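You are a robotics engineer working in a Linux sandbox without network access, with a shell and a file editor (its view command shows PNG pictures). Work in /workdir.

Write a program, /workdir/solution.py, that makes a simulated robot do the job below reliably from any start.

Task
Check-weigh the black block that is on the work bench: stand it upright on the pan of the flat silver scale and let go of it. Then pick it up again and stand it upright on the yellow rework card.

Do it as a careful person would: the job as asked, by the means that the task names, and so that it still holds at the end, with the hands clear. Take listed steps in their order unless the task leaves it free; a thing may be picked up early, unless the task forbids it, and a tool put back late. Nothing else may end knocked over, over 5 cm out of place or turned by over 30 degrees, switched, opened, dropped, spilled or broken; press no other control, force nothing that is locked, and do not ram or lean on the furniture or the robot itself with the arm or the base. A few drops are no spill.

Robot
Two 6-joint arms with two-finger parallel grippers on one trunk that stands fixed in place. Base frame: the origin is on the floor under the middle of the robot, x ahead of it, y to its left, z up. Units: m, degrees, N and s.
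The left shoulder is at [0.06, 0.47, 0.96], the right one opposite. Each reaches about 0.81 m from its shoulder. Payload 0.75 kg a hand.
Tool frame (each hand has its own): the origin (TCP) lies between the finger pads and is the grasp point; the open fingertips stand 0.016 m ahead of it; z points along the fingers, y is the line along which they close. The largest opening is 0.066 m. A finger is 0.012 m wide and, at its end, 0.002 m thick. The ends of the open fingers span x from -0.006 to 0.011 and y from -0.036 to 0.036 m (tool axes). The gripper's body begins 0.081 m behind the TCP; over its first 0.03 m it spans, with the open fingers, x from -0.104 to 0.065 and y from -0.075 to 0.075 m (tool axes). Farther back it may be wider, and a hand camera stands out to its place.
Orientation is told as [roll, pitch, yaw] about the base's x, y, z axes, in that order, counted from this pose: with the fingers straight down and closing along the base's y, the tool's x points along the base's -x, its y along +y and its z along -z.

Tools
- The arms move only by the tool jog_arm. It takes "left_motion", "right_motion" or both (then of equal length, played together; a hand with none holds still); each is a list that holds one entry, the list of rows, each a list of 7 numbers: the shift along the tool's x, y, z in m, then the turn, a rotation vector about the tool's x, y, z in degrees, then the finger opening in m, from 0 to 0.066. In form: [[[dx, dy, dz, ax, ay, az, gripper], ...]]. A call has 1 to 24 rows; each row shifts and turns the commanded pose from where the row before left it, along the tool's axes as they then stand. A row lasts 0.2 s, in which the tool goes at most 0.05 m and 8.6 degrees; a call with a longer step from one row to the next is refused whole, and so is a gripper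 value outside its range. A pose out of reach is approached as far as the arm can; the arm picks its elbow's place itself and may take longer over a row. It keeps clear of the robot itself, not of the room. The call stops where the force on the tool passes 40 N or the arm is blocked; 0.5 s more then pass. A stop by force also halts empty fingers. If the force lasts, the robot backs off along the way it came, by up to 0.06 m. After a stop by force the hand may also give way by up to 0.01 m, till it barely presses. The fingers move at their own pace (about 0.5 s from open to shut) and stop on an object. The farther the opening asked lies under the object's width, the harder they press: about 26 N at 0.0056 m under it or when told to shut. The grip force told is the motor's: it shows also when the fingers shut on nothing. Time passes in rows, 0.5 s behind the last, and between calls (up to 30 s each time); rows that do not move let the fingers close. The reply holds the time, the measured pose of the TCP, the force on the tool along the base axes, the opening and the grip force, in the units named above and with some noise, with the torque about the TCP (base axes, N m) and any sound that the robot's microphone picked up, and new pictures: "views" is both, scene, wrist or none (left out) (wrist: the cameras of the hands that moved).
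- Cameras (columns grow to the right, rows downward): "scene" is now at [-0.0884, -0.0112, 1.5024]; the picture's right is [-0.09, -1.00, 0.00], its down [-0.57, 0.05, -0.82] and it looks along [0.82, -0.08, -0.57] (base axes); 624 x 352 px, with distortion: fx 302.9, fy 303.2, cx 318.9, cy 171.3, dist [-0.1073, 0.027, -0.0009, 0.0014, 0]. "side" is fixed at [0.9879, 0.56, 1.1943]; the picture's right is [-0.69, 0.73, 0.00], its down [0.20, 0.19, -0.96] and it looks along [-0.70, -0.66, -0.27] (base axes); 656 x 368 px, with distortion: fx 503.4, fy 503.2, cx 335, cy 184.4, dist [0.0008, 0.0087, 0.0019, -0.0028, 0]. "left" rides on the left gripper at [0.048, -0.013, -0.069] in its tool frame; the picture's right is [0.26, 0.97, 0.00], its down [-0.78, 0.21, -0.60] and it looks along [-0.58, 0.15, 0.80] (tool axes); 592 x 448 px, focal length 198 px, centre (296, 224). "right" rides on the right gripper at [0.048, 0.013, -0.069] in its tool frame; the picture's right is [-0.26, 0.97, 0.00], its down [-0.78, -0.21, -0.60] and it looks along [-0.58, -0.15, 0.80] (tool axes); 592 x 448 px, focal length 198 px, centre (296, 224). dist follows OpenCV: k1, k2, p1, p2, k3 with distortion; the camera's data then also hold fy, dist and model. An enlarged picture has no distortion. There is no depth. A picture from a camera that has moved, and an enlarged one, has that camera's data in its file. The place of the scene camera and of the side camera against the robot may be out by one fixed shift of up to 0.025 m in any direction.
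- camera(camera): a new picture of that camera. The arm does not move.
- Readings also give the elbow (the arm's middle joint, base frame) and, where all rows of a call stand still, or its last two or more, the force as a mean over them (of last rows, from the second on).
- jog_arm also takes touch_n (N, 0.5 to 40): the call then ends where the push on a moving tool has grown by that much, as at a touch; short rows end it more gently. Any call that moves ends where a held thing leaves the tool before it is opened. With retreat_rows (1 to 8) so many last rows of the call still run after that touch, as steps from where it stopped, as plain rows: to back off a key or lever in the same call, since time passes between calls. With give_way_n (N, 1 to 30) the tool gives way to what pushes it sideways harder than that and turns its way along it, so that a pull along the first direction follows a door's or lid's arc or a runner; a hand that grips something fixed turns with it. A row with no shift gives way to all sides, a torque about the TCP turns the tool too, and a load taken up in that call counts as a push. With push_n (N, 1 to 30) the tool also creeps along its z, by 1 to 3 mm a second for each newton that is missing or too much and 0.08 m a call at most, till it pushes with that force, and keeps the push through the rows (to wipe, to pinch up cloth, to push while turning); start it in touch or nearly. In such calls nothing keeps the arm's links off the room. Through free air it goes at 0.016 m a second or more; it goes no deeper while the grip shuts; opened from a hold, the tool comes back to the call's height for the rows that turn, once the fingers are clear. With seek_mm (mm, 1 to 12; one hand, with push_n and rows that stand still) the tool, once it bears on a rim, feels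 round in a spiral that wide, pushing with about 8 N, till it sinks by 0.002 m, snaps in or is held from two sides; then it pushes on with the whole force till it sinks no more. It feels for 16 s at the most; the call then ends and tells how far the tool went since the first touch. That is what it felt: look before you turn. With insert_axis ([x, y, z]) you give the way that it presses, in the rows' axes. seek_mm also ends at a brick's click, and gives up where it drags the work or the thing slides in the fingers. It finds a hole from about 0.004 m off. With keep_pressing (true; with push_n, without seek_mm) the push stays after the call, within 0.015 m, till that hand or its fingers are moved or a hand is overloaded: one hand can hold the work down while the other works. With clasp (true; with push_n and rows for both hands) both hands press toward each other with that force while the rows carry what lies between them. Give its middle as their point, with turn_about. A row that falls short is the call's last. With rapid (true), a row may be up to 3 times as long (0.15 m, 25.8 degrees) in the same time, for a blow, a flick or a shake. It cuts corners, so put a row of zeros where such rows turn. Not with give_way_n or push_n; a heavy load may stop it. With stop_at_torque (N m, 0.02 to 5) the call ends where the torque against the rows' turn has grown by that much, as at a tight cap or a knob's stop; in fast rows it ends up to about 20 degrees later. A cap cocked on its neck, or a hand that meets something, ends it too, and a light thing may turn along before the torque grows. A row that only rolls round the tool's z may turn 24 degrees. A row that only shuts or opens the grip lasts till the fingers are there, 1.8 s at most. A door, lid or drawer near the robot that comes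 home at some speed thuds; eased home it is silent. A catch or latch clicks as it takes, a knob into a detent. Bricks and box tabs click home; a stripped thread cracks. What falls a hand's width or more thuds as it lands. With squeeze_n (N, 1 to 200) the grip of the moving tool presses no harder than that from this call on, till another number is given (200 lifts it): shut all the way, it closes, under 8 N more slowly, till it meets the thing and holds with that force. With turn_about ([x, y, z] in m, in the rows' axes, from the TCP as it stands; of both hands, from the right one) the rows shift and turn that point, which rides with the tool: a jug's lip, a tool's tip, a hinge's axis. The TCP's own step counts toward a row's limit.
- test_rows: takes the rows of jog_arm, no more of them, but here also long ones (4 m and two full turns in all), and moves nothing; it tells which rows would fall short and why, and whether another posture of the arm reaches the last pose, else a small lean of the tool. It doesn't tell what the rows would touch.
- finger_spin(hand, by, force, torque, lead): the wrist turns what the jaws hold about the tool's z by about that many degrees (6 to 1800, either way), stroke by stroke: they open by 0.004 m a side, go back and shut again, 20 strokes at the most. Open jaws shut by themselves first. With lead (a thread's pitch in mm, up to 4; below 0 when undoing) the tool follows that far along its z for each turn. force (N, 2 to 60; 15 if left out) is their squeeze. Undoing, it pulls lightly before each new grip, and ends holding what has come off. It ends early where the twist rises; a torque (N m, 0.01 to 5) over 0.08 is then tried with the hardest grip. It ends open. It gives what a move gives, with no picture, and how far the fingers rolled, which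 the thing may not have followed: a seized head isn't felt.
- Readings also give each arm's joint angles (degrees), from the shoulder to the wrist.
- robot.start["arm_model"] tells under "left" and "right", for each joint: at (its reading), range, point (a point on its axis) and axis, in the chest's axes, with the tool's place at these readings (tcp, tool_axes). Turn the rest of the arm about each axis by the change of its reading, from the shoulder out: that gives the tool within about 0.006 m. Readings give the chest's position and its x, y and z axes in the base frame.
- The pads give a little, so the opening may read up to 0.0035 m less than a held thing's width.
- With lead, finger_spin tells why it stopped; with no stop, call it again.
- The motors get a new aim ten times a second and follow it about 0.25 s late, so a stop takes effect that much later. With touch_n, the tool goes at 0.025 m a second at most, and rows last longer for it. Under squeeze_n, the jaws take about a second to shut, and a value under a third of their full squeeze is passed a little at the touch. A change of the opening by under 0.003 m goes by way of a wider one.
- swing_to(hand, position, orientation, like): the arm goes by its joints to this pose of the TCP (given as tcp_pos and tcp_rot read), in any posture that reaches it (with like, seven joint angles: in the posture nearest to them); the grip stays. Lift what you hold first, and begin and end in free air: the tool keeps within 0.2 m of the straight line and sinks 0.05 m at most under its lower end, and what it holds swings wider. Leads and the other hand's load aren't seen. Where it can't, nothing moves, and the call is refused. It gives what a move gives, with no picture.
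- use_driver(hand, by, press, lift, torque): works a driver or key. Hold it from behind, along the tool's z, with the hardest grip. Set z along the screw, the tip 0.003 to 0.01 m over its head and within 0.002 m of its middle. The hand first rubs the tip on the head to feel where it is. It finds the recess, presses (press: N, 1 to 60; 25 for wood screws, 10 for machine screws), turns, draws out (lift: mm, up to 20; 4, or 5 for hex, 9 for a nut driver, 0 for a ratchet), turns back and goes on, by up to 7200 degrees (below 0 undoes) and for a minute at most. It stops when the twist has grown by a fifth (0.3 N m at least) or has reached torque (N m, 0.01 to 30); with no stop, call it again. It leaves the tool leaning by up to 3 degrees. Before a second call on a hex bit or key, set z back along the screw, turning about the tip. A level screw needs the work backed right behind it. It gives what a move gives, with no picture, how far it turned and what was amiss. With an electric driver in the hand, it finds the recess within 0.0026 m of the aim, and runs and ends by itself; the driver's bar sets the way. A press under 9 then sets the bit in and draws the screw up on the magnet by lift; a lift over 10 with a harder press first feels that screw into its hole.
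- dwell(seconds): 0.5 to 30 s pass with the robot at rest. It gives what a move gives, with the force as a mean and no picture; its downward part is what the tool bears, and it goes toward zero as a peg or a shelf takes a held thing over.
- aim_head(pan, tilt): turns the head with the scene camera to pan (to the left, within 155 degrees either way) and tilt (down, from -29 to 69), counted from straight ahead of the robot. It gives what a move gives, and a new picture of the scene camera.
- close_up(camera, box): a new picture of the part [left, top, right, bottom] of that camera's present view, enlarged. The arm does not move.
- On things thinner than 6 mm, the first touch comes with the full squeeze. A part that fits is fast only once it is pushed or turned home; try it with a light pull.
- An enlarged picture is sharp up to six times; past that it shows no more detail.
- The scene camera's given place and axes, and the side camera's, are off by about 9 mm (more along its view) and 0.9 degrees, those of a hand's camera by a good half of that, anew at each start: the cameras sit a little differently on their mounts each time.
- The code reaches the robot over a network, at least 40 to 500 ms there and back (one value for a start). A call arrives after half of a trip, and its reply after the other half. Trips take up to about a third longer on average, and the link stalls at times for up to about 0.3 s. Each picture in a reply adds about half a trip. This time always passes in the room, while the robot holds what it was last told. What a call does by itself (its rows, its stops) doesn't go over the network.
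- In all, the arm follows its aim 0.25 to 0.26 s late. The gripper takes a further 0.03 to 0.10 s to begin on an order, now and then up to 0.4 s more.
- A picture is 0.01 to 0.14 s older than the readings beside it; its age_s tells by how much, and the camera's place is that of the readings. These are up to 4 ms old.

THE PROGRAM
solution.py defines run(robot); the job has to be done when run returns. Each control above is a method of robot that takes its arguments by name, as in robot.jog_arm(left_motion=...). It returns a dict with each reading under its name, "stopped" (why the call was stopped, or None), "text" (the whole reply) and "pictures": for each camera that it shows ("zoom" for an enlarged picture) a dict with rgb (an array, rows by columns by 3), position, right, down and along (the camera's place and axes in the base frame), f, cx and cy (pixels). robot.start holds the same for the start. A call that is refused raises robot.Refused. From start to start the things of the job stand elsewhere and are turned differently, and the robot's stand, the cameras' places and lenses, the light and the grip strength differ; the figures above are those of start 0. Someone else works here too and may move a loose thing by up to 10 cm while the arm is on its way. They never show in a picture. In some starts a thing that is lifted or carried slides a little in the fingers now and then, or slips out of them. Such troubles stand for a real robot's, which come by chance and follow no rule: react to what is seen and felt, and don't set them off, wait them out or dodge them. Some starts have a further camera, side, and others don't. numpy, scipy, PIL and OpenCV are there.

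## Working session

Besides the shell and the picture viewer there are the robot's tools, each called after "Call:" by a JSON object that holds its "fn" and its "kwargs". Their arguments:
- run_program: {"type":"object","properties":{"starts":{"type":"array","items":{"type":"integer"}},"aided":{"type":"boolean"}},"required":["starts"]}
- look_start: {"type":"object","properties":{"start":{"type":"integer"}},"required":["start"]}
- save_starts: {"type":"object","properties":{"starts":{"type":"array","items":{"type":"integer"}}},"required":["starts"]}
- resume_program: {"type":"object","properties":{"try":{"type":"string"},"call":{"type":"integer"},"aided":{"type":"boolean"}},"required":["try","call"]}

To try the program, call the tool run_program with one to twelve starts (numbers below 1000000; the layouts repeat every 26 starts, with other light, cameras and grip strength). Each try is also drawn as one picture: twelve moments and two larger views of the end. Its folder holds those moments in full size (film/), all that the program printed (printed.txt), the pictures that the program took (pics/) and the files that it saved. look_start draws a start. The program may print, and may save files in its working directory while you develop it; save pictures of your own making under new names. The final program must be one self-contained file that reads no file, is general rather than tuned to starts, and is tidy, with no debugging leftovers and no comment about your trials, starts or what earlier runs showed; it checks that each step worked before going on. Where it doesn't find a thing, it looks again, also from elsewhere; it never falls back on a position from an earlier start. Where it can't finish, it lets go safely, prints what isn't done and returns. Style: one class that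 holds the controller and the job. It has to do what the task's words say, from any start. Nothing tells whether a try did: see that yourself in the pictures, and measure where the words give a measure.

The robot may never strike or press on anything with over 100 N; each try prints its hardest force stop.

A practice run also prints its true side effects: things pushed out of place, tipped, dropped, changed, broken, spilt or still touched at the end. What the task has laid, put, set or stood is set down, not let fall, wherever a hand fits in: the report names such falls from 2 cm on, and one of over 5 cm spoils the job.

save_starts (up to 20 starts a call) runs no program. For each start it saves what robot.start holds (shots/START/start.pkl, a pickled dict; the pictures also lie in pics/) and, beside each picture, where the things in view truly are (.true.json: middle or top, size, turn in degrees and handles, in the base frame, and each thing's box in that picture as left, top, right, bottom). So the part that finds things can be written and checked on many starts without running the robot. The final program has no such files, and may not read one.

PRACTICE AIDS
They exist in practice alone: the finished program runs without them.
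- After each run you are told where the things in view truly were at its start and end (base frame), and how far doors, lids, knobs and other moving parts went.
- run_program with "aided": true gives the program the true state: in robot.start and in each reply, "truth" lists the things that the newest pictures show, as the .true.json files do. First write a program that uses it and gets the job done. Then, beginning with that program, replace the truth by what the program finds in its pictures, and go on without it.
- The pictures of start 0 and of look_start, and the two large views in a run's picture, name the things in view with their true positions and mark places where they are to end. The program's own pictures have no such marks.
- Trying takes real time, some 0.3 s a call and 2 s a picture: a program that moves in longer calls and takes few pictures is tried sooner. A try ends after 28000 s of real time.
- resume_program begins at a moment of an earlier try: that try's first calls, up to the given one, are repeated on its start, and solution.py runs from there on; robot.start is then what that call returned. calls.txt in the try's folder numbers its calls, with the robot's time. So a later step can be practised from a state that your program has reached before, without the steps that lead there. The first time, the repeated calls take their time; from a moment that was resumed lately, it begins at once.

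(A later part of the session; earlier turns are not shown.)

```bash
cd /workdir && ls && ls dev && wc -l dev/p*.py && cat dev/p0_head.py dev/p1*.py
```

```text
dev
pics
runs
shots
solution.py
start0
an.py
build.py
col.py
expo.py
fake.txt
final_v1.py
final_v2.py
final_v3.py
final_v4.py
fp.py
fp2.pkl
fp2.py
fp3.pkl
fp3.py
fp4.py
fp5.py
ih.pkl
ih1.py
ih2.pkl
ih2.py
ih3.pkl
ih3.py
ih4.py
kin.py
m0.png
m1.png
m2.png
mont.py
o_008_start2_89.png
o_008_start5_39.png
o_008_start5_41.png
o_008_start5_43.png
o_008_start5_45.png
o_008_start5_47.png
o_008_start5_49.png
o_008_start8_185.png
o_008_start8_39.png
o_008_start8_41.png
o_008_start8_43.png
o_008_start8_45.png
o_008_start8_47.png
o_008_start8_49.png
o_008_start8_52.png
o_014_start1001_184.png
o_014_start1001_186.png
o_014_start1001_188.png
o_014_start1001_191.png
o_014_start1001_193.png
o_014_start1001_195.png
o_014_start1001_197.png
o_014_start1001_199.png
o_014_start1010_109.png
o_014_start1013_87.png
o_014_start1013_95.png
ov.py
p0_head.py
p1_geom.py
p2_vision.py
p3_look.py
p4_move.py
p5_plan.py
p6_job.py
p7_dev.py
p8_run.py
pan015a.png
pan015b.png
pan017a.png
pan017b.png
pan_sheet.py
rect.py
rp.py
rp2.py
rp3.py
rp4.py
rp5.py
rp6.py
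s.png
s1.png
s2.png
sheet.py
src_v2
st1.py
summ.py
t2.py
ta.py
tb.py
tb2.py
tc.py
tf.py
th.py
ti.py
tips.py
tl.py
tlift.py
tm.py
tp.py
ts.py
tslide.py
tv.py
tz.py
xhead.py
   73 dev/p0_head.py
   43 dev/p1_geom.py
  277 dev/p2_vision.py
  228 dev/p3_look.py
  110 dev/p4_move.py
  107 dev/p5_plan.py
  178 dev/p6_job.py
   10 dev/p7_dev.py
    8 dev/p8_run.py
   17 dev/pan_sheet.py
 1051 total
"""Check-weigh the black block on the scale, then stand it on the rework card.

Lengths are in m, angles in degrees, all in the robot's base frame. A pose is a
pair (position, rotation matrix). A thing's origin is the middle of its foot,
or of its top face if it is flat; its x runs along its longer side. A hand's
heading is the direction in which its fingers lean away from straight down.
"""
import cv2
import numpy as np
from scipy.spatial.transform import Rotation

# The bench and the things on it.
BENCH_Z = 0.85
WORK_AREA = ((0.18, 0.76), (-0.34, 0.52))
LIT_AREA = ((0.48, 0.68), (-0.05, 0.15))
BLOCK = np.array([0.072, 0.036, 0.096])
BLOCK_ROUNDING = 0.005
CARD = np.array([0.127, 0.076])
SCALE = np.array([0.22, 0.17])
SCALE_HEIGHT = 0.018
PAN_OFFSET = 0.018
DISPLAY = ((-0.086, 0.0), (0.024, 0.060))
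TARE_BUTTON = ((-0.086, -0.055), (0.018, 0.018))

# The robot.
UP = np.array([0.0, 0.0, 1.0])
FINGERS_DOWN = np.diag([-1.0, 1.0, -1.0])
SHOULDERS = {"left": np.array([0.06, 0.47, 0.96]), "right": np.array([0.06, -0.47, 0.96])}
UPPER_ARM, ELBOW_OFFSET, FOREARM, HAND_LENGTH = 0.3059, 11.2, 0.3, 0.2
OPEN = 0.066
FINGERTIP = np.array([[0.0135, 0.0462, -0.009], [0.0091, 0.033, 0.016],
                      [-0.0012, 0.033, 0.016], [-0.0057, 0.033, -0.009]])

# How the job is done.
PARKED = {"left": np.array([0.36, 0.45, 1.11]), "right": np.array([0.36, -0.45, 1.11])}
TRAVEL_Z = 1.06
GRIP_HEIGHT = 0.045
STAND_OFFS = (0.14, 0.09, 0.045, 0.0)
CARRY_GAP = 0.02
LEG, LEG_TURN = 0.04, 18
BUTTON_BERTH = 0.07
PAN_ROOM, CARD_ROOM = (0.06, 0.07), (0.036, 0.026)
PAN_FOOTING = (0.1, 0.1)
LEANS = np.arange(10, 60, 5)
HEADINGS = np.arange(-180, 180, 5)
EASY_REACH, FULL_REACH = 0.5, 0.6
EXTRA_CARRY = 1.2
MOST_CARRIES = 30


class CheckWeigher:
    """Finds the things with the head camera and grips by the hand cameras.

    The head camera and each arm disagree by some centimetres, so the fingers are
    guided by what their own camera sees, and the held block by where the head
    camera sees it against its goal.
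    """

    def __init__(self, robot):
        self.robot = robot
        self.readings = dict(robot.start)
        self.head = robot.start["pictures"]["scene"]
        self.aims = {hand: self.tool(hand) for hand in SHOULDERS}
        self.openings = {hand: OPEN for hand in SHOULDERS}
        self.mounts = {}        # hand -> its camera's position and axes in the tool frame
        self.shifts = {}        # hand -> a place as that arm reads it, less the same as the head sees it
        self.seen = {}          # thing -> its latest pose, as the head sees it
        self.held = None        # the held block's pose in the tool frame
        self.way = []           # the poses that the held block is being carried through
        self.failed_grips = []  # the hands and leans that have failed since the last good grip
        self.let_go = False     # the block was last set down on purpose, not lost
        self.weighed = False    # the block has stood on the pan, free of the hands

    # ------------------------------------------------------------ geometry

    @staticmethod
    def turn(yaw):
        return Rotation.from_euler("z", yaw, degrees=True).as_matrix()

    @staticmethod
    def yaw_of(axis):
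        return float(np.degrees(np.arctan2(axis[1], axis[0])))

    @staticmethod
    def wrap(angle, period=360.0):
        return (angle + period / 2) % period - period / 2

    @staticmethod
    def grid(*axes):
        return np.stack(np.meshgrid(*axes, indexing="ij"), -1).reshape(-1, len(axes))

    @staticmethod
    def in_area(position, area):
        return all(low <= value <= high for value, (low, high) in zip(position, area))

    @staticmethod
    def lies_within(position, pose, size):
        return (np.abs((position - pose[0]) @ pose[1])[..., :2] <= np.asarray(size) / 2).all(axis=-1)

    @staticmethod
    def rounded_rectangle(size, radius, z=0.0):
        points = []
        for corner, signs in enumerate([(1, 1), (-1, 1), (-1, -1), (1, -1)]):
            centre = (np.asarray(size) / 2 - radius) * signs
            for angle in np.radians(90 * corner + np.linspace(0, 90, 4)):
                points.append([*(centre + radius * np.array([np.cos(angle), np.sin(angle)])), z])
        return np.array(points)

    @classmethod
    def block_shape(cls):
        """The block's hull: upright edges and top edges are rounded."""
        radius, rings = BLOCK_ROUNDING, [(0.0, 0.0005)]
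        for angle in np.radians([0, 40, 80]):
            rings.append((radius * (1 - np.cos(angle)), BLOCK[2] - radius * (1 - np.sin(angle))))
        return np.vstack([cls.rounded_rectangle(BLOCK[:2] - 2 * inset, radius - inset, z) for inset, z in rings])
```

```bash
cd /workdir && cat dev/p2*.py
```

```text
    # ------------------------------------------------------------ pictures

    @staticmethod
    def axes_of(picture):
        return np.array([picture["right"], picture["down"], picture["along"]])

    @classmethod
    def view_of(cls, picture):
        """A picture with its camera's axes and the channels that things are told by."""
        rgb = cv2.GaussianBlur(picture["rgb"].astype(np.float32), (0, 0), 0.8)
        grey = rgb.mean(axis=2)
        pale = rgb[grey >= np.percentile(grey, 60)]
        red, green, blue = np.moveaxis(rgb / np.median(pale, axis=0), 2, 0)
        level = (red + green + blue) / 3 + 0.1
        yellow = (np.minimum(red, green) - blue) / level
        glare = np.clip(level - 0.95, 0, 0.5) * np.clip((rgb[..., 1] - 215) / 40, 0, 1)
        pale_yellow = np.where((yellow < 0.5) & (blue > 0.4), np.clip(yellow, 0, 0.3) + 0.5 * glare, 0)
        return dict(picture, axes=cls.axes_of(picture), grey=grey, pale=float(np.median(pale)),
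                    yellow=np.float32(pale_yellow), green=np.float32((green - (red + blue) / 2) / level))

    @staticmethod
    def without_dark(view):
        """The view with the arms and the block masked, for things that they may hide in part."""
        dark = cv2.morphologyEx(np.uint8(view["grey"] < 0.45 * view["pale"]), cv2.MORPH_OPEN, np.ones((5, 5)))
        return dict(view, hidden=cv2.dilate(dark, np.ones((7, 7))) > 0)

    @staticmethod
    def project(view, points):
        local = (np.asarray(points) - view["position"]) @ view["axes"].T
        return local[..., :2] / np.maximum(local[..., 2:], 0.005) * view["f"] + [view["cx"], view["cy"]]

    @staticmethod
    def on_level(view, ray, z):
        """Where a ray from the camera meets the height z."""
        return view["position"] + ray * (z - view["position"][2]) / ray[2]

    @staticmethod
    def sample(image, pixels):
        """The image's values at these pixels, NaN outside of it."""
        pixels = np.float32(pixels)
        return cv2.remap(image, pixels[..., 0], pixels[..., 1], cv2.INTER_LINEAR,
                         borderMode=cv2.BORDER_CONSTANT, borderValue=np.nan)

    @classmethod
    def outline(cls, view, parts, pose, spacing=4.0):
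        """Points along the silhouettes of convex parts; their outward normals and spacing in the picture."""
        points, normals, spacings = [], [], []
        for part in parts:
            placed = pose[0] + part @ pose[1].T
            pixels = cls.project(view, placed)
            ring = cv2.convexHull(np.float32(pixels), returnPoints=False)[:, 0]
            start, end = ring, np.roll(ring, -1)
            edges = pixels[end] - pixels[start]
            lengths = np.linalg.norm(edges, axis=1) + 1e-9
            ends = np.cumsum(lengths)
            step = max(spacing, ends[-1] / 200)
            along = np.arange(step / 2, ends[-1], step)
            i = np.searchsorted(ends, along)
            back = ((ends[i] - along) / lengths[i])[:, None]
            points.append(placed[start[i]] * back + placed[end[i]] * (1 - back))
            normals.append(edges[i, ::-1] * [1, -1] / lengths[i, None])
            spacings.append(np.full(len(i), step))
        return np.vstack(points), np.vstack(normals), np.concatenate(spacings)

    @staticmethod
    def contrast(view, channel, inner, outer):
        """How plain a step from inside a thing to outside is, from 0 to 1."""
        if channel == "yellow":
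            return np.clip((outer - inner) / 0.12, 0, 1)
        if channel == "edge":
            return np.clip(np.abs(outer - inner) / (0.2 * view["pale"]), 0, 1)
        dark = np.clip(2.5 - inner / (0.3 * view["pale"]), 0, 1)
        return dark * np.clip(2 * (outer - inner) / (outer + inner + 0.1 * view["pale"]), 0, 1)

    @staticmethod
    def channel_image(view, channel):
        image = -view["yellow"] if channel == "yellow" else view["grey"]
        return np.where(view["hidden"], np.float32(np.nan), image) if "hidden" in view else image

    @classmethod
    def scan(cls, view, parts, pose, shifts, blur):
        """The shifted pose whose silhouette best frames something dark, to within blur, and its score.

        The score is the length of outline, in pixels, that has dark inside and light outside,
        less the length that has light inside or no edge at all.
        """
        image = cls.channel_image(view, "dark")
        points, normals, lengths = cls.outline(view, parts, pose, spacing=6.0)
        gaps = np.maximum(blur * view["f"] / np.maximum((points - view["position"]) @ view["axes"][2], 0.02), 3.0)
        pixels, offsets = cls.project(view, points + shifts[:, None]), gaps[:, None] * normals
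        inner, outer = cls.sample(image, pixels - offsets), cls.sample(image, pixels + offsets)
        light, blank = np.clip(5 * inner / view["pale"] - 2.8, 0, 1), np.abs(outer - inner) < 0.025 * view["pale"]
        scores = np.nan_to_num(cls.contrast(view, "dark", inner, outer) - np.maximum(light, 0.6 * blank)) @ lengths
        best = int(np.argmax(scores))
        return (pose[0] + shifts[best], pose[1]), float(scores[best])

    @classmethod
    def best_fit(cls, view, shape, starts, slack, reaches):
        """Fit from several starts; the first one wins unless another explains more of the picture."""
        fits = [cls.fit(view, "dark", shape, pose, slack, reaches) for pose in starts]
        scores = np.array([cls.scan(view, shape, pose, np.zeros((1, 3)), 0.0)[1] for pose, _ in fits])
        scores[0] += 0.04 * abs(scores[0])
        cls.dbg = scores.round()  # DEV
        return fits[int(np.argmax(scores))]

    @classmethod
    def nearest_edges(cls, view, channel, pixels, normals, reach):
        """For each outline point: the distance to the plainest edge along its normal, and its contrast."""
        steps = np.arange(-reach - 2.0, reach + 2.1, 0.5)
        profile = cls.sample(cls.channel_image(view, channel), pixels[:, None] + normals[:, None] * steps[:, None])
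        seen = np.isfinite(profile[:, np.abs(steps) <= 3]).all(axis=1)
        plain = np.nan_to_num(cls.contrast(view, channel, profile[:, :-8], profile[:, 8:]))
        slope = np.nan_to_num(profile[:, 6:-2] - profile[:, 2:-6])
        slope = np.abs(slope) if channel == "edge" else np.maximum(slope, 0)
        steps = steps[4:-4]
        best = np.argmax(plain * np.sqrt(slope) * np.exp(-0.5 * (steps / reach) ** 2), axis=1)
        peak = slope ** 3 * (np.abs(steps - steps[best, None]) <= 1.5) + 1e-12
        offsets = (peak * steps).sum(axis=1) / peak.sum(axis=1)
        return offsets, plain[np.arange(len(best)), best] * seen, seen

    @classmethod
    def fit(cls, view, channel, parts, pose, slack, reaches=(10, 8, 6, 4, 3, 3)):
        """Move a pose till the silhouette lies on the picture's edges.

        slack holds how far it may be off: three shifts and three turns. Returns
        the pose and the share of the visible outline that lies on an edge.
        """
        slack = np.concatenate([slack[:3], np.radians(slack[3:])])
        (position, rotation), moved, share = pose, np.zeros(6), 0.0
        for reach in reaches:
            points, normals, _ = cls.outline(view, parts, (position, rotation))
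            pixels = cls.project(view, points)
            offsets, plain, seen = cls.nearest_edges(view, channel, pixels, normals, reach)
            if seen.sum() < 12:
                return pose, 0.0
            share = float(((plain > 0.25) & (np.abs(offsets) < 1.5)).sum() / seen.sum())
            nudges = [np.broadcast_to(axis, points.shape) for axis in np.eye(3)]
            nudges += [np.cross(axis, points - position) for axis in np.eye(3)]
            slopes = np.column_stack([((cls.project(view, points + 1e-5 * nudge) - pixels) * normals).sum(axis=1)
                                      for nudge in nudges]) / 1e-5
            step = np.zeros(6)
            for _ in range(6):
                weights = 0.3 * plain / (1 + ((offsets - slopes @ step) / (0.35 * reach)) ** 2) ** 2
                step = np.linalg.solve(slopes.T * weights @ slopes + np.diag(slack ** -2),
                                       slopes.T * weights @ offsets - moved / slack ** 2)
            moved += step
            position, rotation = position + step[:3], Rotation.from_rotvec(step[3:]).as_matrix() @ rotation
        return (position, rotation), share

    @classmethod
    def top_view(cls, view, image, z, area, cell):
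        """The picture as seen from straight above: rows run along x, columns along y."""
        xs, ys = (np.arange(*span, cell) for span in area)
        points = cls.grid(xs, ys, [z]).reshape(len(xs), len(ys), 3)
        return cls.sample(image, cls.project(view, points)), points

    @classmethod
    def stencil(cls, yaw, cell, centre, size, radius=0.001):
        """A top-view mask of a rounded rectangle on a thing that is turned by yaw."""
        half = int(0.16 / cell)
        corners = (cls.rounded_rectangle(size, radius) + [*centre, 0]) @ cls.turn(yaw).T
        mask = np.zeros((2 * half + 1, 2 * half + 1), np.uint8)
        cv2.fillPoly(mask, [np.int32((corners[:, 1::-1] / cell + half) * 16)], 255, cv2.LINE_AA, 4)
        return np.float32(mask) / 255

    @staticmethod
    def mean_under(image, mask):
        return cv2.filter2D(image, -1, mask / np.abs(mask).sum(), borderType=cv2.BORDER_CONSTANT)

    @classmethod
    def best_match(cls, points, yaws, score_map):
        """The pose at the highest of the top-view scores over all yaws."""
        best = (-np.inf, None)
        for yaw in yaws:
            scores = score_map(yaw)
            at = np.unravel_index(np.argmax(scores), scores.shape)
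            if scores[at] > best[0]:
                best = (float(scores[at]), (points[at], cls.turn(yaw)))
        return best

    @classmethod
    def levelled(cls, view, pose, z):
        """A fitted pose, slid along the line of sight to its known height."""
        return cls.on_level(view, pose[0] - view["position"], z), pose[1]

    @classmethod
    def find_card(cls, view, area, scale):
        """The card is told by its yellow or, where glare bleaches that, by its brightness."""
        cell, view = 0.003, cls.without_dark(view)
        image = -cls.channel_image(view, "yellow")
        top, points = cls.top_view(view, image, BENCH_Z, area, cell)
        yellow = np.nan_to_num(top) * ~cls.lies_within(points, cls.levelled(view, scale, BENCH_Z), SCALE + 0.01)
        visible = np.float32(np.isfinite(top))

        def score_map(yaw):
            face = cls.stencil(yaw, cell, (0, 0), CARD)
            border = cls.stencil(yaw, cell, (0, 0), CARD + 0.03) - face
            inside = cls.mean_under(yellow, face) / (cls.mean_under(visible, face) + 0.1)
            return inside - 1.5 * cls.mean_under(yellow, border)

        score, pose = cls.best_match(points, range(0, 180, 5), score_map)
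        pose, share = cls.fit(view, "yellow", [cls.rounded_rectangle(CARD, 0.0)], pose,
                              [0.03, 0.03, 0.02, 0.5, 0.5, 10])
        inside = pose[0] + cls.grid(*np.linspace(-0.45 * CARD, 0.45 * CARD, 15).T, [0.0]) @ pose[1].T
        tints = cls.sample(image, cls.project(view, inside)[None])
        filled = np.mean(tints > 0.06) / max(np.isfinite(tints).mean(), 0.3)
        cls.dbg = (score, share, filled)  # DEV
        return cls.levelled(view, pose, BENCH_Z) if score > 0.02 and share > 0.65 and filled > 0.6 else None

    @classmethod
    def find_scale(cls, view, area):
        """The scale is told by its rim, its green display and its dark button together."""
        cell, z = 0.0025, BENCH_Z + SCALE_HEIGHT
        grey, points = cls.top_view(view, view["grey"] / view["pale"], z, area, cell)
        lit = np.float32(np.nan_to_num(grey) > 0.35)
        grey = np.nan_to_num(grey, nan=1.0)
        dark = 1 - np.minimum(grey, 1.3)
        green = np.clip(np.nan_to_num(cls.top_view(view, view["green"], z, area, cell)[0]) / 0.05, -1, 1) * lit
        across = [cv2.Sobel(grey, -1, dy, dx) / 8 for dx, dy in ((1, 0), (0, 1))]
        clear = cv2.erode(lit, np.ones((5, 5)))

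        def score_map(yaw):
            cos, sin = np.cos(np.radians(yaw)), np.sin(np.radians(yaw))
            lengthwise = np.abs(across[0] * cos + across[1] * sin)
            crosswise = np.abs(across[1] * cos - across[0] * sin)
            ridge = cv2.GaussianBlur(np.tanh((lengthwise - crosswise) / 0.02) * clear, (0, 0), 1.2)
            ends, sides = (cls.stencil(yaw, cell, (0, 0), SCALE + outer) - cls.stencil(yaw, cell, (0, 0), SCALE + inner)
                           for outer, inner in (([0.005, -0.035], [-0.005, -0.035]),
                                                ([-0.035, 0.005], [-0.035, -0.005])))
            score = cls.mean_under(ridge, ends - sides) + 0.03 * cos
            for image, (centre, size), weight in ((green, DISPLAY, 0.25), (dark, TARE_BUTTON, 0.3)):
                mark = cls.stencil(yaw, cell, centre, size, 0.006)
                border = cls.stencil(yaw, cell, centre, np.add(size, 0.016), 0.006) - mark
                score += weight * (cls.mean_under(image, mark) - cls.mean_under(image, border))
            return score

        score, pose = cls.best_match(points, range(0, 360, 5), score_map)
        pose, share = cls.fit(cls.without_dark(view), "edge", [cls.rounded_rectangle(SCALE, 0.018)], pose,
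                              [0.03, 0.03, 0.02, 0.5, 0.5, 10], reaches=(6, 5, 4, 3, 3))
        cls.dbg = (score, share, pose[0][2] - z)  # DEV
        return cls.levelled(view, pose, z) if score > 0.3 and share > 0.3 else None

    @classmethod
    def rims(cls, view, block):
        """The brightness, against the bench's, a little within and a little without the block's silhouette."""
        points, normals, _ = cls.outline(view, [cls.block_shape()], block)
        gaps = normals[None] * view["f"] * BLOCK[1] / 4 / np.linalg.norm(block[0] - view["position"])
        return [cls.sample(view["grey"], cls.project(view, points) + side * gaps) / view["pale"] for side in (-1, 1)]

    @classmethod
    def find_block(cls, view, area):
        """The block's pose, standing or lying, from the dark spots of its size."""
        middle = np.array([np.mean(area[0]), np.mean(area[1]), BENCH_Z])
        size = view["f"] * BLOCK[1] / np.linalg.norm(middle - view["position"])
        dark = np.float32(view["grey"] < 0.4 * view["pale"])
        spots = cv2.GaussianBlur(dark, (0, 0), 0.5 * size) - cv2.GaussianBlur(dark, (0, 0), 1.5 * size)
        peaks = np.argwhere((spots == cv2.dilate(spots, np.ones((15, 15)))) & (spots > 0.25))
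        shifts = cls.grid(*[np.arange(-0.024, 0.025, 0.004)] * 2, [0.0])
        shape, best = [cls.block_shape()], (0.0, None)
        for row, column in sorted(peaks, key=lambda at: -spots[tuple(at)])[:5]:
            ray = np.array([column - view["cx"], row - view["cy"], view["f"]]) @ view["axes"]
            for lie, height, odds in (((0, 0), BLOCK[2], 1.0), ((0, 90), BLOCK[0], 0.7), ((90, 0), BLOCK[1], 0.8)):
                centre = cls.on_level(view, ray, BENCH_Z + height / 2)
                if not cls.in_area(centre, area):
                    continue
                turns = [Rotation.from_euler("xyz", [*lie, yaw], degrees=True).as_matrix() for yaw in range(0, 180, 10)]
                guesses = [cls.scan(view, shape, (centre - rotation[:, 2] * BLOCK[2] / 2, rotation), shifts, 0.004)
                           for rotation in turns]
                for pose, _ in sorted(guesses, key=lambda guess: -guess[1])[:6]:
                    pose, share = cls.fit(view, "dark", shape, pose, [0.03, 0.03, 0.015, 0.5, 0.5, 15])
                    inner, outer = cls.rims(view, pose)
                    framed = np.mean((inner < 0.45) & (outer > 0.55))
                    if framed > 0.5 and share > 0.4 and (share + framed) * odds > best[0]:
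                        best = ((share + framed) * odds, pose)
        cls.dbg = best[0]  # DEV
        return best[1]
```

```bash
cd /workdir && cat dev/p3*.py
```

```text
    # ------------------------------------------------------------ looking

    def face(self, pan=8, tilt=47):
        self.head = self.call("aim_head", pan=pan, tilt=tilt)["pictures"]["scene"]

    def look_at(self, area):
        """An enlarged head picture of this part of the bench and what stands on it, or None if it is out of view."""
        head = self.head
        local = (self.grid(*area, [BENCH_Z, BENCH_Z + BLOCK[2] / 2]) - head["position"]) @ self.axes_of(head).T
        lens = np.array([[head["f"], 0, head["cx"]], [0, head.get("fy", head["f"]), head["cy"]], [0, 0, 1]])
        pixels = cv2.projectPoints(local, np.zeros(3), np.zeros(3), lens,
                                   np.array(head.get("dist", np.zeros(5)), float))[0][:, 0]
        low, high = np.clip([pixels.min(axis=0), pixels.max(axis=0)], 0, head["rgb"].shape[1::-1])
        if (high - low).min() < 20:
            return None
        box = [int(value) for value in (*low, *high)]
        return self.view_of(self.call("close_up", camera="scene", box=box)["pictures"]["zoom"])

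    def settle_exposure(self):
        """Meter on the lit bench: close-ups keep the exposure of the first few, and too much bleaches the card."""
        for _ in range(4):
            self.look_at(LIT_AREA)

    @staticmethod
    def around(position, radius):
        return tuple((value - radius, value + radius) for value in position[:2])

    @classmethod
    def tiles(cls, radius):
        """Overlapping squares that cover the work area, the middle ones first."""
        centres = cls.grid(*[np.linspace(low + 0.8 * radius, high - 0.8 * radius, int((high - low) / radius))
                             for low, high in WORK_AREA])
        order = np.argsort(np.linalg.norm(centres - centres.mean(axis=0), axis=1))
        return [cls.around(centre, radius) for centre in centres[order]]

    def find(self, thing, view, area):
        if thing == "card":
            return self.find_card(view, area, self.seen["scale"])
        return self.find_scale(view, area) if thing == "scale" else self.find_block(view, area)

    def search(self, thing, area):
        view = self.look_at(area)
        pose = view and self.find(thing, view, area)
        return pose if pose and self.in_area(pose[0], WORK_AREA) else None

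    def pin_down(self, thing, areas):
        """Search these areas in turn, and measure what is glimpsed with it in the middle of a close picture."""
        for area in areas:
            glimpse = self.search(thing, area)
            for radius in (0.16, 0.12) if glimpse else ():
                pose = self.search(thing, self.around(glimpse[0], radius))
                if pose:
                    return pose
        return None

    def locate(self, thing):
        """Look for a thing where it last was, then all over the bench, then with the head turned."""
        last = self.seen.pop(thing, None)
        everywhere = [WORK_AREA] + self.tiles(0.24) + self.tiles(0.14)
        pose = self.pin_down(thing, ([self.around(last[0], 0.16)] if last else []) + everywhere)
        for pan in (25, -10):
            if not pose:
                self.face(pan)
                glimpse = self.pin_down(thing, everywhere)
                self.face()
                pose = glimpse and self.pin_down(thing, [self.around(glimpse[0], radius) for radius in (0.16, 0.12)])
        if not pose:
            raise RuntimeError(f"the {thing} isn't in sight")
        if thing == "block" and self.is_standing(pose):
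            pose = self.levelled(self.head, pose, BENCH_Z)
            on_scale = self.levelled(self.head, pose, BENCH_Z + SCALE_HEIGHT)
            if self.lies_within(on_scale[0], self.seen["scale"], SCALE):
                pose = on_scale
        self.seen[thing] = pose
        self.note("locate", thing=thing, pose=pose, dbg=self.dbg)  # DEV
        return pose

    @staticmethod
    def is_standing(block):
        return block[1][2, 2] > 0.9

    def goal(self, name):
        """The pose of the pan or of the card, and the patch there in which the block's middle may stand."""
        if name == "card":
            return self.seen["card"], CARD_ROOM
        position, rotation = self.seen["scale"]
        return (position + PAN_OFFSET * rotation[:, 0], rotation), PAN_ROOM

    def bare_spots(self):
        """Places between the arms where the bench is clear enough to stand the block."""
        area, cell = ((0.2, 0.68), (-0.34, 0.36)), 0.004
        view = self.look_at(area)
        grey, points = self.top_view(view, view["grey"] / view["pale"], BENCH_Z, area, cell)
        grey = np.nan_to_num(grey)
        rough = cv2.morphologyEx(grey, cv2.MORPH_GRADIENT, np.ones((3, 3)))
        taken = (grey < 0.5) | (cv2.medianBlur(rough, 3) > 0.2)
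        foot, rotation = self.seen["block"]
        behind = np.array([self.on_level(view, corner - view["position"], BENCH_Z)
                           for corner in foot + self.block_shape() @ rotation.T])
        outline = cv2.convexHull(np.int32((behind - points[0, 0])[:, 1::-1] / cell))
        taken &= cv2.dilate(cv2.fillPoly(np.zeros(taken.shape, np.uint8), [outline], 1), np.ones((7, 7))) == 0
        for thing, size in (("scale", SCALE), ("card", CARD)):
            taken |= thing in self.seen and self.lies_within(points, self.seen[thing], size + 0.02)
        room = cv2.distanceTransform(np.pad(np.uint8(~taken), 1), cv2.DIST_L2, 5)[1:-1, 1:-1] * cell
        points, room = points[::5, ::5].reshape(-1, 3), room[::5, ::5].ravel()
        self.note("bare", taken=taken, grey=grey)  # DEV
        return points[room > 0.06], room[room > 0.06]

    def calibrate(self, hand):
        """Find where a hand's camera sits, from its own fingertips against the bench."""
        fingers, span = [FINGERTIP, FINGERTIP * [1, -1, 1]], np.arange(-0.014, 0.015, 0.002)
        best = 0.4
        for inward in (0.0, 0.1, 0.2):
            if inward:
                self.move(hand, (PARKED[hand] + [0.03, -inward * np.sign(PARKED[hand][1]), 0], FINGERS_DOWN))
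            view = self.view_of(self.call("camera", camera=hand)["pictures"][hand])
            pose, _ = self.scan(view, fingers, self.tool(hand), self.grid(span, span, span), 0.0012)
            (position, rotation), share = self.fit(view, "dark", fingers, pose, [0.01] * 3 + [0.5] * 3, (6, 5, 4, 3, 3))
            self.note("calibrate", hand=hand, share=share, d=(position - self.tool(hand)[0]) @ rotation)  # DEV
            if share > best:
                best, self.mounts[hand] = share, ((view["position"] - position) @ rotation, view["axes"] @ rotation)
            if share > 0.55:
                break
        if hand not in self.mounts:
            raise RuntimeError(f"the {hand} camera doesn't show its fingertips")

    def hand_view(self, hand):
        """A hand camera's picture in the tool frame, with the fingers masked."""
        view = self.view_of(self.call("camera", camera=hand)["pictures"][hand])
        view["position"], view["axes"] = self.mounts[hand]
        finger = FINGERTIP + [0, (self.width(hand) - OPEN) / 2, 0]
        finger[[0, 3]] += 1.6 * (finger[[0, 3]] - finger[[1, 2]])
        hidden = np.zeros(view["grey"].shape, np.uint8)
        for side in (1, -1):
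            cv2.fillPoly(hidden, [np.int32(self.project(view, finger * [1, side, 1]))], 1)
        view["hidden"] = cv2.dilate(hidden, np.ones((7, 7))) > 0
        return view

    def block_by_hand(self, hand, expected, radius, turn_slack):
        """The block's pose as this arm reads it, near where it is expected; a wide search also tries other turns."""
        view, shape, span = self.hand_view(hand), [self.block_shape()], np.arange(-radius, radius + 1e-4, 0.004)
        position, rotation = self.tool(hand)
        view.update(position=position + rotation @ view["position"], axes=view["axes"] @ rotation.T)
        heights, yaws = ([-0.015, 0, 0.015], [-60, -30, 30, 60, 90]) if radius > 0.02 else ([0.0], [])
        rough, _ = self.scan(view, shape, expected, self.grid(span, span, heights), 0.004)
        fine, _ = self.scan(view, shape, rough, self.grid(*[np.arange(-0.004, 0.005, 0.002)] * 3), 0.0015)
        starts = [expected, rough, fine] + [(fine[0], self.turn(yaw) @ fine[1]) for yaw in yaws]
        slack, reaches = [0.02, 0.02, 0.012] + [turn_slack] * 3, (14, 12, 10, 8, 6, 4, 3, 3)
        pose, share = self.best_fit(view, shape, starts, slack, reaches)
        self.note("by_hand", hand=hand, share=share, pose=pose, expected=expected, tool=self.tool(hand), view=view)  # DEV
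        if share < 0.5 or abs(self.yaw_of(pose[1][:, 0] @ expected[1])) > 25:
            raise RuntimeError(f"the block doesn't stand as the {hand} hand expects it")
        return pose

    @classmethod
    def block_in_fingers(cls, view, before):
        """The held block's pose in the tool frame; it can only slide and turn in the plane of the pads."""
        shape, slack, reaches = [cls.block_shape()], [0.006, 0.002, 0.006, 1, 3, 1], (10, 8, 6, 4, 3, 3)
        shifts = cls.grid(np.arange(-0.016, 0.017, 0.002), [-0.001, 0.001], np.arange(-0.003, 0.004, 0.002))
        turns = Rotation.from_euler("y", np.arange(-16, 17, 4)[:, None], degrees=True).as_matrix()
        starts = [before]
        for slide in np.arange(-0.008, 0.05, 0.008):
            position = before[0] - slide * before[1][:, 2]
            starts.append(max((cls.scan(view, shape, (turn @ position, turn @ before[1]), shifts @ before[1].T, 0.0015)
                               for turn in turns), key=lambda guess: guess[1])[0])
        return cls.best_fit(view, shape, starts, slack, reaches)[0]

    def check_grip(self, hand):
        """Look how the block sits in the fingers now."""
        if not self.holds_block(hand):
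            raise RuntimeError(f"the block has slipped out of the {hand} hand")
        view = self.hand_view(hand)
        before = self.held  # DEV
        position, rotation = self.block_in_fingers(view, self.held)
        lean = np.arctan2(rotation[0, 2], -rotation[2, 2])
        pose = (position * [1, 0, 1], self.hand_rotation(0, -np.degrees(lean)).T)
        if np.linalg.norm(pose[0] - self.held[0]) > 0.005 or np.linalg.norm(pose[1] - self.held[1]) > 0.09:
            self.held = pose
        self.note("in_hand", hand=hand, pose=(position, rotation), before=before, changed=self.held is pose, dbg=self.dbg, view=view, tool=self.tool(hand))  # DEV

    def shift_of(self, hand):
        """An arm's disagreement with the head; till it is measured, the other arm's stands in."""
        return self.shifts.get(hand, next(iter(self.shifts.values()), np.zeros(3)))

    def held_block(self, hand):
        """The held block's pose, as the head would see it."""
        position, rotation = self.tool(hand)
        return position + rotation @ self.held[0] - self.shifts[hand], rotation @ self.held[1]

    def sight_held_block(self, hand, view):
        """Tie the arm's readings to where the head sees the foot of the held block."""
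        expected, span = self.held_block(hand), np.arange(-0.03, 0.031, 0.003)
        foot = [np.vstack([self.rounded_rectangle(BLOCK[:2], BLOCK_ROUNDING, z) for z in (0.0, 0.035)])]
        pose, _ = self.scan(view, foot, expected, self.grid(span, span, [0.0]), 0.003)
        pose, share = self.fit(view, "dark", foot, pose, [0.02, 0.02, 0.01, 2, 2, 5])
        self.note("held", hand=hand, share=share, pose=self.levelled(view, pose, expected[0][2]), expected=expected[0], view=view, raw=pose)  # DEV
        if share > 0.35:
            self.shifts[hand] = self.shifts[hand] + expected[0] - self.levelled(view, pose, expected[0][2])[0]

    def check_block_unmoved(self, hand, block):
        """Make sure that the block, as a hand finds it, is still where the head saw it.

        Else its move would pass for the disagreement of head and arm. It has moved if the two
        disagree by more than they can, or if the bench now shows where it was.
        """
        seen = self.seen["block"]
        disagreement = np.hypot(*(block[0] - seen[0] - self.shift_of(hand))[:2])
        inner, _ = self.rims(self.look_at(self.around(seen[0], 0.16)), seen)
        self.note("unmoved", d=disagreement, light=float(np.mean(inner > 0.65)))  # DEV
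        if disagreement > (0.03 if self.shifts else 0.045) or np.mean(inner > 0.65) > 0.08:
            raise RuntimeError("the block seems to have been moved")

    def check_in_place(self, thing):
        """Make sure that the scale or the card, as far as the arm leaves it in view, is where it was."""
        channel, shape = (("yellow", self.rounded_rectangle(CARD, 0.0)) if thing == "card"
                          else ("edge", self.rounded_rectangle(SCALE, 0.018)))
        before, area = self.seen[thing], self.around(self.seen[thing][0], 0.16)
        view = self.look_at(area)
        masked = self.without_dark(view)
        slack, reaches = [0.005, 0.005, 0.01, 0.5, 0.5, 2], (6, 4, 3, 3)
        share = self.fit(masked, channel, [shape], before, slack, reaches)[1]
        found = self.find(thing, view, area) if share < 0.6 else None
        self.note("stays", thing=thing, share=share, pose=found or before, was=before, found=found is not None, dbg=self.dbg)  # DEV
        if found and np.linalg.norm(found[0] - before[0]) > 0.015:
            if self.fit(masked, channel, [shape], found, slack, reaches)[1] > share + 0.15:
                self.seen[thing] = found
                raise RuntimeError(f"the {thing} has been moved")
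        return view
```

```bash
cd /workdir && cat dev/p4*.py dev/p5*.py
```

```text
    # ------------------------------------------------------------ moving

    def call(self, name, **arguments):
        try:
            reply = getattr(self.robot, name)(**arguments)
        except self.robot.Refused as refusal:
            raise RuntimeError(f"{name} was refused ({refusal})") from None
        self.readings.update(reply)
        self.record(name, arguments, reply)  # DEV
        return reply

    @staticmethod
    def attempt(step, *arguments, tries=1):
        """Whether a step went through within so many tries; what went wrong is told."""
        for _ in range(tries):
            try:
                step(*arguments)
                return True
            except RuntimeError as trouble:
                print(trouble)
                CheckWeigher.log.append(("note:trouble", dict(text=str(trouble)), {}))  # DEV
        return False

    def tool(self, hand):
        turn = Rotation.from_euler("xyz", self.readings[f"{hand}_tcp_rot"], degrees=True).as_matrix()
        return np.array(self.readings[f"{hand}_tcp_pos"], float), turn @ FINGERS_DOWN

    def width(self, hand):
        return self.readings[f"{hand}_grip_width"]

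    def holds_block(self, hand):
        return self.openings[hand] == 0 and self.width(hand) > BLOCK[1] - 0.008

    @staticmethod
    def hand_rotation(heading, lean):
        heading, lean = np.broadcast_arrays(heading, lean)
        turns = Rotation.from_euler("ZY", np.column_stack([heading.ravel(), -lean.ravel()]), degrees=True)
        return turns.as_matrix().reshape(heading.shape + (3, 3)) @ FINGERS_DOWN

    def move(self, hand, *poses, pace=0.04):
        """Lead the commanded pose straight through these poses, easing in and out of each leg."""
        rows = []
        for position, rotation in poses:
            start, turned = self.aims[hand]
            turn = Rotation.from_matrix(turned.T @ rotation).as_rotvec(degrees=True)
            count = int(np.ceil(max(np.linalg.norm(position - start) / pace, np.linalg.norm(turn) / 8, 0.01) * 1.3))
            shares = np.minimum(np.minimum(np.arange(count), np.arange(count)[::-1]) + 1.0, max(count / 8, 1))
            for share in shares / shares.sum():
                step = share * np.concatenate([(position - start) @ turned, turn])
                rows.append([*step.tolist(), self.openings[hand]])
                turned = turned @ Rotation.from_rotvec(share * turn, degrees=True).as_matrix()
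            self.aims[hand] = (np.array(position), rotation)
        try:
            for first in range(0, len(rows), 24):
                stopped = self.call("jog_arm", **{f"{hand}_motion": [rows[first:first + 24]]})["stopped"]
                if stopped:
                    raise RuntimeError(f"the {hand} arm was stopped ({stopped})")
        except RuntimeError:
            self.aims[hand] = self.tool(hand)
            raise

    def set_fingers(self, hand, opening):
        self.openings[hand] = opening
        self.move(hand, self.aims[hand], self.aims[hand])
        if self.width(hand) < opening - 0.008:
            raise RuntimeError(f"the {hand} hand hasn't opened")

    def nudge(self, hand, pose, pace=0.012):
        """Move by what is missing to this pose, which carries the soft arm's sag along."""
        (position, rotation), (aim, aimed) = self.tool(hand), self.aims[hand]
        aim = pose[0] + np.clip(aim - position, -0.04, [0.04, 0.04, 0.05])
        if self.stretch(hand, aim, pose[1]) > max(FULL_REACH, self.stretch(hand, *self.aims[hand])):
            raise RuntimeError(f"the {hand} arm can't reach that far")
        lag = np.clip(Rotation.from_matrix(aimed @ rotation.T).as_rotvec(degrees=True), -4, 4)
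        self.move(hand, (aim, Rotation.from_rotvec(lag, degrees=True).as_matrix() @ pose[1]), pace=pace)

    def heading_of(self, rotation):
        return self.yaw_of(rotation[:, 1]) - 90

    def turn_between(self, hand, position, first, second):
        """The turn from one heading to another, going round by the side that faces away from the shoulder."""
        outward = self.yaw_of(position - SHOULDERS[hand])
        return self.wrap(second - outward) - self.wrap(first - outward)

    def travel(self, hand, pose):
        """Take the empty hand to a pose, above everything that stands on the bench."""
        (start, turned), (end, rotation) = self.aims[hand], pose
        high_start, high_end = (np.array([*p[:2], max(p[2], TRAVEL_Z)]) for p in (start, end))
        middle = (high_start + high_end) / 2
        half = self.turn(self.turn_between(hand, middle, self.heading_of(turned), self.heading_of(rotation)) / 2)
        halfway = Rotation.from_matrix([half @ turned, half.T @ rotation]).mean().as_matrix()
        self.move(hand, (high_start, turned), (middle, halfway), (high_end, rotation), pose)

    def withdraw(self, hand):
        """Draw the fingers up and back off the block, keeping it midway between them."""
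        position, rotation = self.tool(hand)
        away = (UP - rotation[:, 2]) / np.linalg.norm(UP - rotation[:, 2])
        for distance in (0.02, 0.045, 0.075, 0.11):
            self.nudge(hand, (position + distance * away, rotation))

    def park(self, hand):
        """Take the open hand out of the head's view; the swing makes its commanded pose exactly known."""
        self.openings[hand] = OPEN
        self.travel(hand, (PARKED[hand], FINGERS_DOWN))
        try:
            self.call("swing_to", hand=hand, position=PARKED[hand].tolist(), orientation=[0, 0, 0],
                      like=[4, -10, 0, 92, 0, 98, 4])
        except RuntimeError:
            self.aims[hand] = self.tool(hand)

    # ------------------------------------------------------------ planning

    @staticmethod
    def stretch(hand, position, rotation):
        """The distance from the shoulder to the wrist."""
        return np.linalg.norm(position - HAND_LENGTH * rotation[..., 2] - SHOULDERS[hand], axis=-1)

    @staticmethod
    def strain(hand, position, rotation):
        """How awkward a pose is for the arm; infinite near its limits or with its wrist straight."""
        wrist = position - HAND_LENGTH * rotation[..., 2] - SHOULDERS[hand]
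        stretch, level = np.linalg.norm(wrist, axis=-1), np.hypot(wrist[..., 0], wrist[..., 1])
        at_shoulder, at_wrist = (np.arccos(np.clip((a ** 2 + stretch ** 2 - b ** 2) / (2 * a * stretch), -1, 1))
                                 for a, b in ((UPPER_ARM, FOREARM), (FOREARM, UPPER_ARM)))
        rise = np.arctan2(wrist[..., 2], level)
        shoulder = 90 - np.degrees(rise + at_shoulder) - ELBOW_OFFSET
        outward, slope = wrist * [1, 1, 0] / level[..., None], (rise - at_wrist)[..., None]
        forearm, under = outward * np.cos(slope) + UP * np.sin(slope), outward * np.sin(slope) - UP * np.cos(slope)
        x, y, z = (rotation[..., axis] for axis in range(3))
        bend = np.degrees(np.arccos(np.clip(np.vecdot(forearm, z), -1, 1)))
        twist = np.degrees(np.arctan2(np.vecdot(np.cross(UP, outward), z), np.vecdot(under, z)))
        roll = np.degrees(np.arctan2(np.vecdot(forearm, y), -np.vecdot(forearm, x)))
        possible = ((stretch < FULL_REACH - 0.01) & (level > 0.15) & (shoulder < 68) & (bend > 10) & (bend < 118)
                    & (np.abs(twist) < 110) & (np.abs(roll) < 160))
        far, straight = np.maximum(stretch - EASY_REACH, 0) / 0.04, np.maximum(30 - bend, 0) / 20
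        return np.where(possible, far ** 3 + straight ** 2 + (twist / 90) ** 2, np.inf)

    def grip_costs(self, hand, feet, headings):
        """The cost of holding the block at these places, by place, heading and lean."""
        grips = (np.atleast_2d(feet) + self.shift_of(hand) + GRIP_HEIGHT * UP)[:, None, None]
        headings = np.asarray(headings)[:, None]
        rotation = self.hand_rotation(headings, LEANS)
        away = grips - STAND_OFFS[0] * rotation[..., 2]
        above = away + np.maximum(TRAVEL_Z - away[..., 2:], 0) * UP
        strain = sum(weight * self.strain(hand, position, rotation) for position, weight in
                     ((grips, 0.4), (grips + 0.05 * UP, 0.4), (away, 0.1), (above, 0.1)))
        backward = (np.maximum(np.abs(self.wrap(headings)) - 85, 0) / 25) ** 2
        return strain + backward + ((LEANS - 30) / 35) ** 2

    def plan(self, name):
        """The next carry toward a goal: straight there, or to a bare spot where a better grip is to be had.

        Returns the hand, its lean, its headings at both ends, and the bare spot or None.
        """
        (foot, rotation), ((goal, goal_rotation), _) = self.seen["block"], self.goal(name)
        grips = self.yaw_of(rotation[:, 0]) + np.array([0, 180])
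        askew = np.abs(self.wrap(HEADINGS - self.yaw_of(goal_rotation[:, 0]), 180))[:, None]
        askew = 1.5 * np.minimum(askew / 45, 1) ** 2 * (name == "card")
        picks = {hand: self.grip_costs(hand, foot, grips)[0] for hand in SHOULDERS}
        for hand, lean in self.failed_grips:
            picks[hand] += np.abs(LEANS - lean) <= 5
        places = {hand: self.grip_costs(hand, goal, HEADINGS)[0] + askew for hand in SHOULDERS}
        options = []
        for hand in SHOULDERS:
            costs = picks[hand][:, None] + places[hand]
            grip, heading, lean = np.unravel_index(np.argmin(costs), costs.shape)
            options.append((costs.min(), (hand, LEANS[lean], grips[grip], HEADINGS[heading], None)))
        if min(cost for cost, _ in options) > EXTRA_CARRY:
            spots, room = self.bare_spots()
            rests = {hand: self.grip_costs(hand, spots, HEADINGS) for hand in SHOULDERS}
            onward = np.min([(rests[hand] + places[hand].min(axis=0)).min(axis=2) for hand in SHOULDERS], axis=0)
            onward = np.minimum(onward, np.roll(onward, len(HEADINGS) // 2, axis=1))
            cramped = (np.maximum(0.1 - room, 0) / 0.04) ** 2
            onward += (EXTRA_CARRY + cramped + 2 * np.linalg.norm(spots - foot, axis=1))[:, None]
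            for hand in SHOULDERS if len(spots) else ():
                costs = picks[hand][:, None, None] + rests[hand] + onward[..., None]
                grip, spot, heading, lean = np.unravel_index(np.argmin(costs), costs.shape)
                options.append((costs.min(), (hand, LEANS[lean], grips[grip], HEADINGS[heading], spots[spot])))
        cost, carry = min(options, key=lambda option: option[0])
        self.note("plan", name=name, cost=cost, carry=carry)  # DEV
        if not np.isfinite(cost):
            raise RuntimeError(f"no arm can bring the block to the {name}")
        return carry

    def route(self, hand, goal, heading):
        """Poses for the held block, a short leg apart, just clear of what is under it and round the tare button."""
        (start, rotation), scale = self.held_block(hand), self.seen["scale"]
        turn = self.turn_between(hand, (start + goal) / 2, self.heading_of(self.tool(hand)[1]), heading)
        corners = np.array([start, goal]) * [1, 1, 0]
        button = (scale[0] + scale[1][:, :2] @ TARE_BUTTON[0]) * [1, 1, 0]
        length = np.linalg.norm(corners[1] - corners[0]) + 1e-9
        ahead = (corners[1] - corners[0]) / length
        aside = np.cross(UP, ahead)
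        if 0 < (button - corners[0]) @ ahead < length and abs((button - corners[0]) @ aside) < BUTTON_BERTH:
            def cost(corner):
                pose = self.holding_pose(corner + goal * UP, self.turn(turn / 2) @ rotation, hand)
                return np.linalg.norm(corners - corner, axis=1).sum() + 10 * max(self.stretch(hand, *pose) - 0.55, 0)

            detour = min((button + side * BUTTON_BERTH * aside for side in (1, -1)), key=cost)
            corners = np.insert(corners, 1, detour, axis=0)
        marks = np.cumsum([0, *np.linalg.norm(np.diff(corners, axis=0), axis=1)])
        shares = np.linspace(0, 1, 2 + int(max(marks[-1] / LEG, abs(turn) / LEG_TURN)))
        feet = np.column_stack([np.interp(shares * marks[-1], marks, values) for values in corners.T])
        near_scale = self.lies_within(feet, scale, SCALE + 2 * (LEG + 0.05))
        feet[:, 2] = BENCH_Z + SCALE_HEIGHT * near_scale + CARRY_GAP
        return [(foot, self.turn(share * turn) @ rotation) for foot, share in zip(feet, shares)]

    def footing(self, foot):
        """The height at which the block could stand safely at this place, or None."""
        if self.lies_within(foot, self.goal("pan")[0], PAN_FOOTING):
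            return BENCH_Z + SCALE_HEIGHT
        if self.lies_within(foot, self.seen["block"], (0.024, 0.024)):
            return self.seen["block"][0][2]
        too_early = not self.weighed and "card" in self.seen and self.lies_within(foot, self.seen["card"], CARD + 0.08)
        over_rim = foot[2] > BENCH_Z + SCALE_HEIGHT / 3 and self.lies_within(foot, self.seen["scale"], SCALE + 0.11)
        return None if too_early or over_rim else BENCH_Z
```

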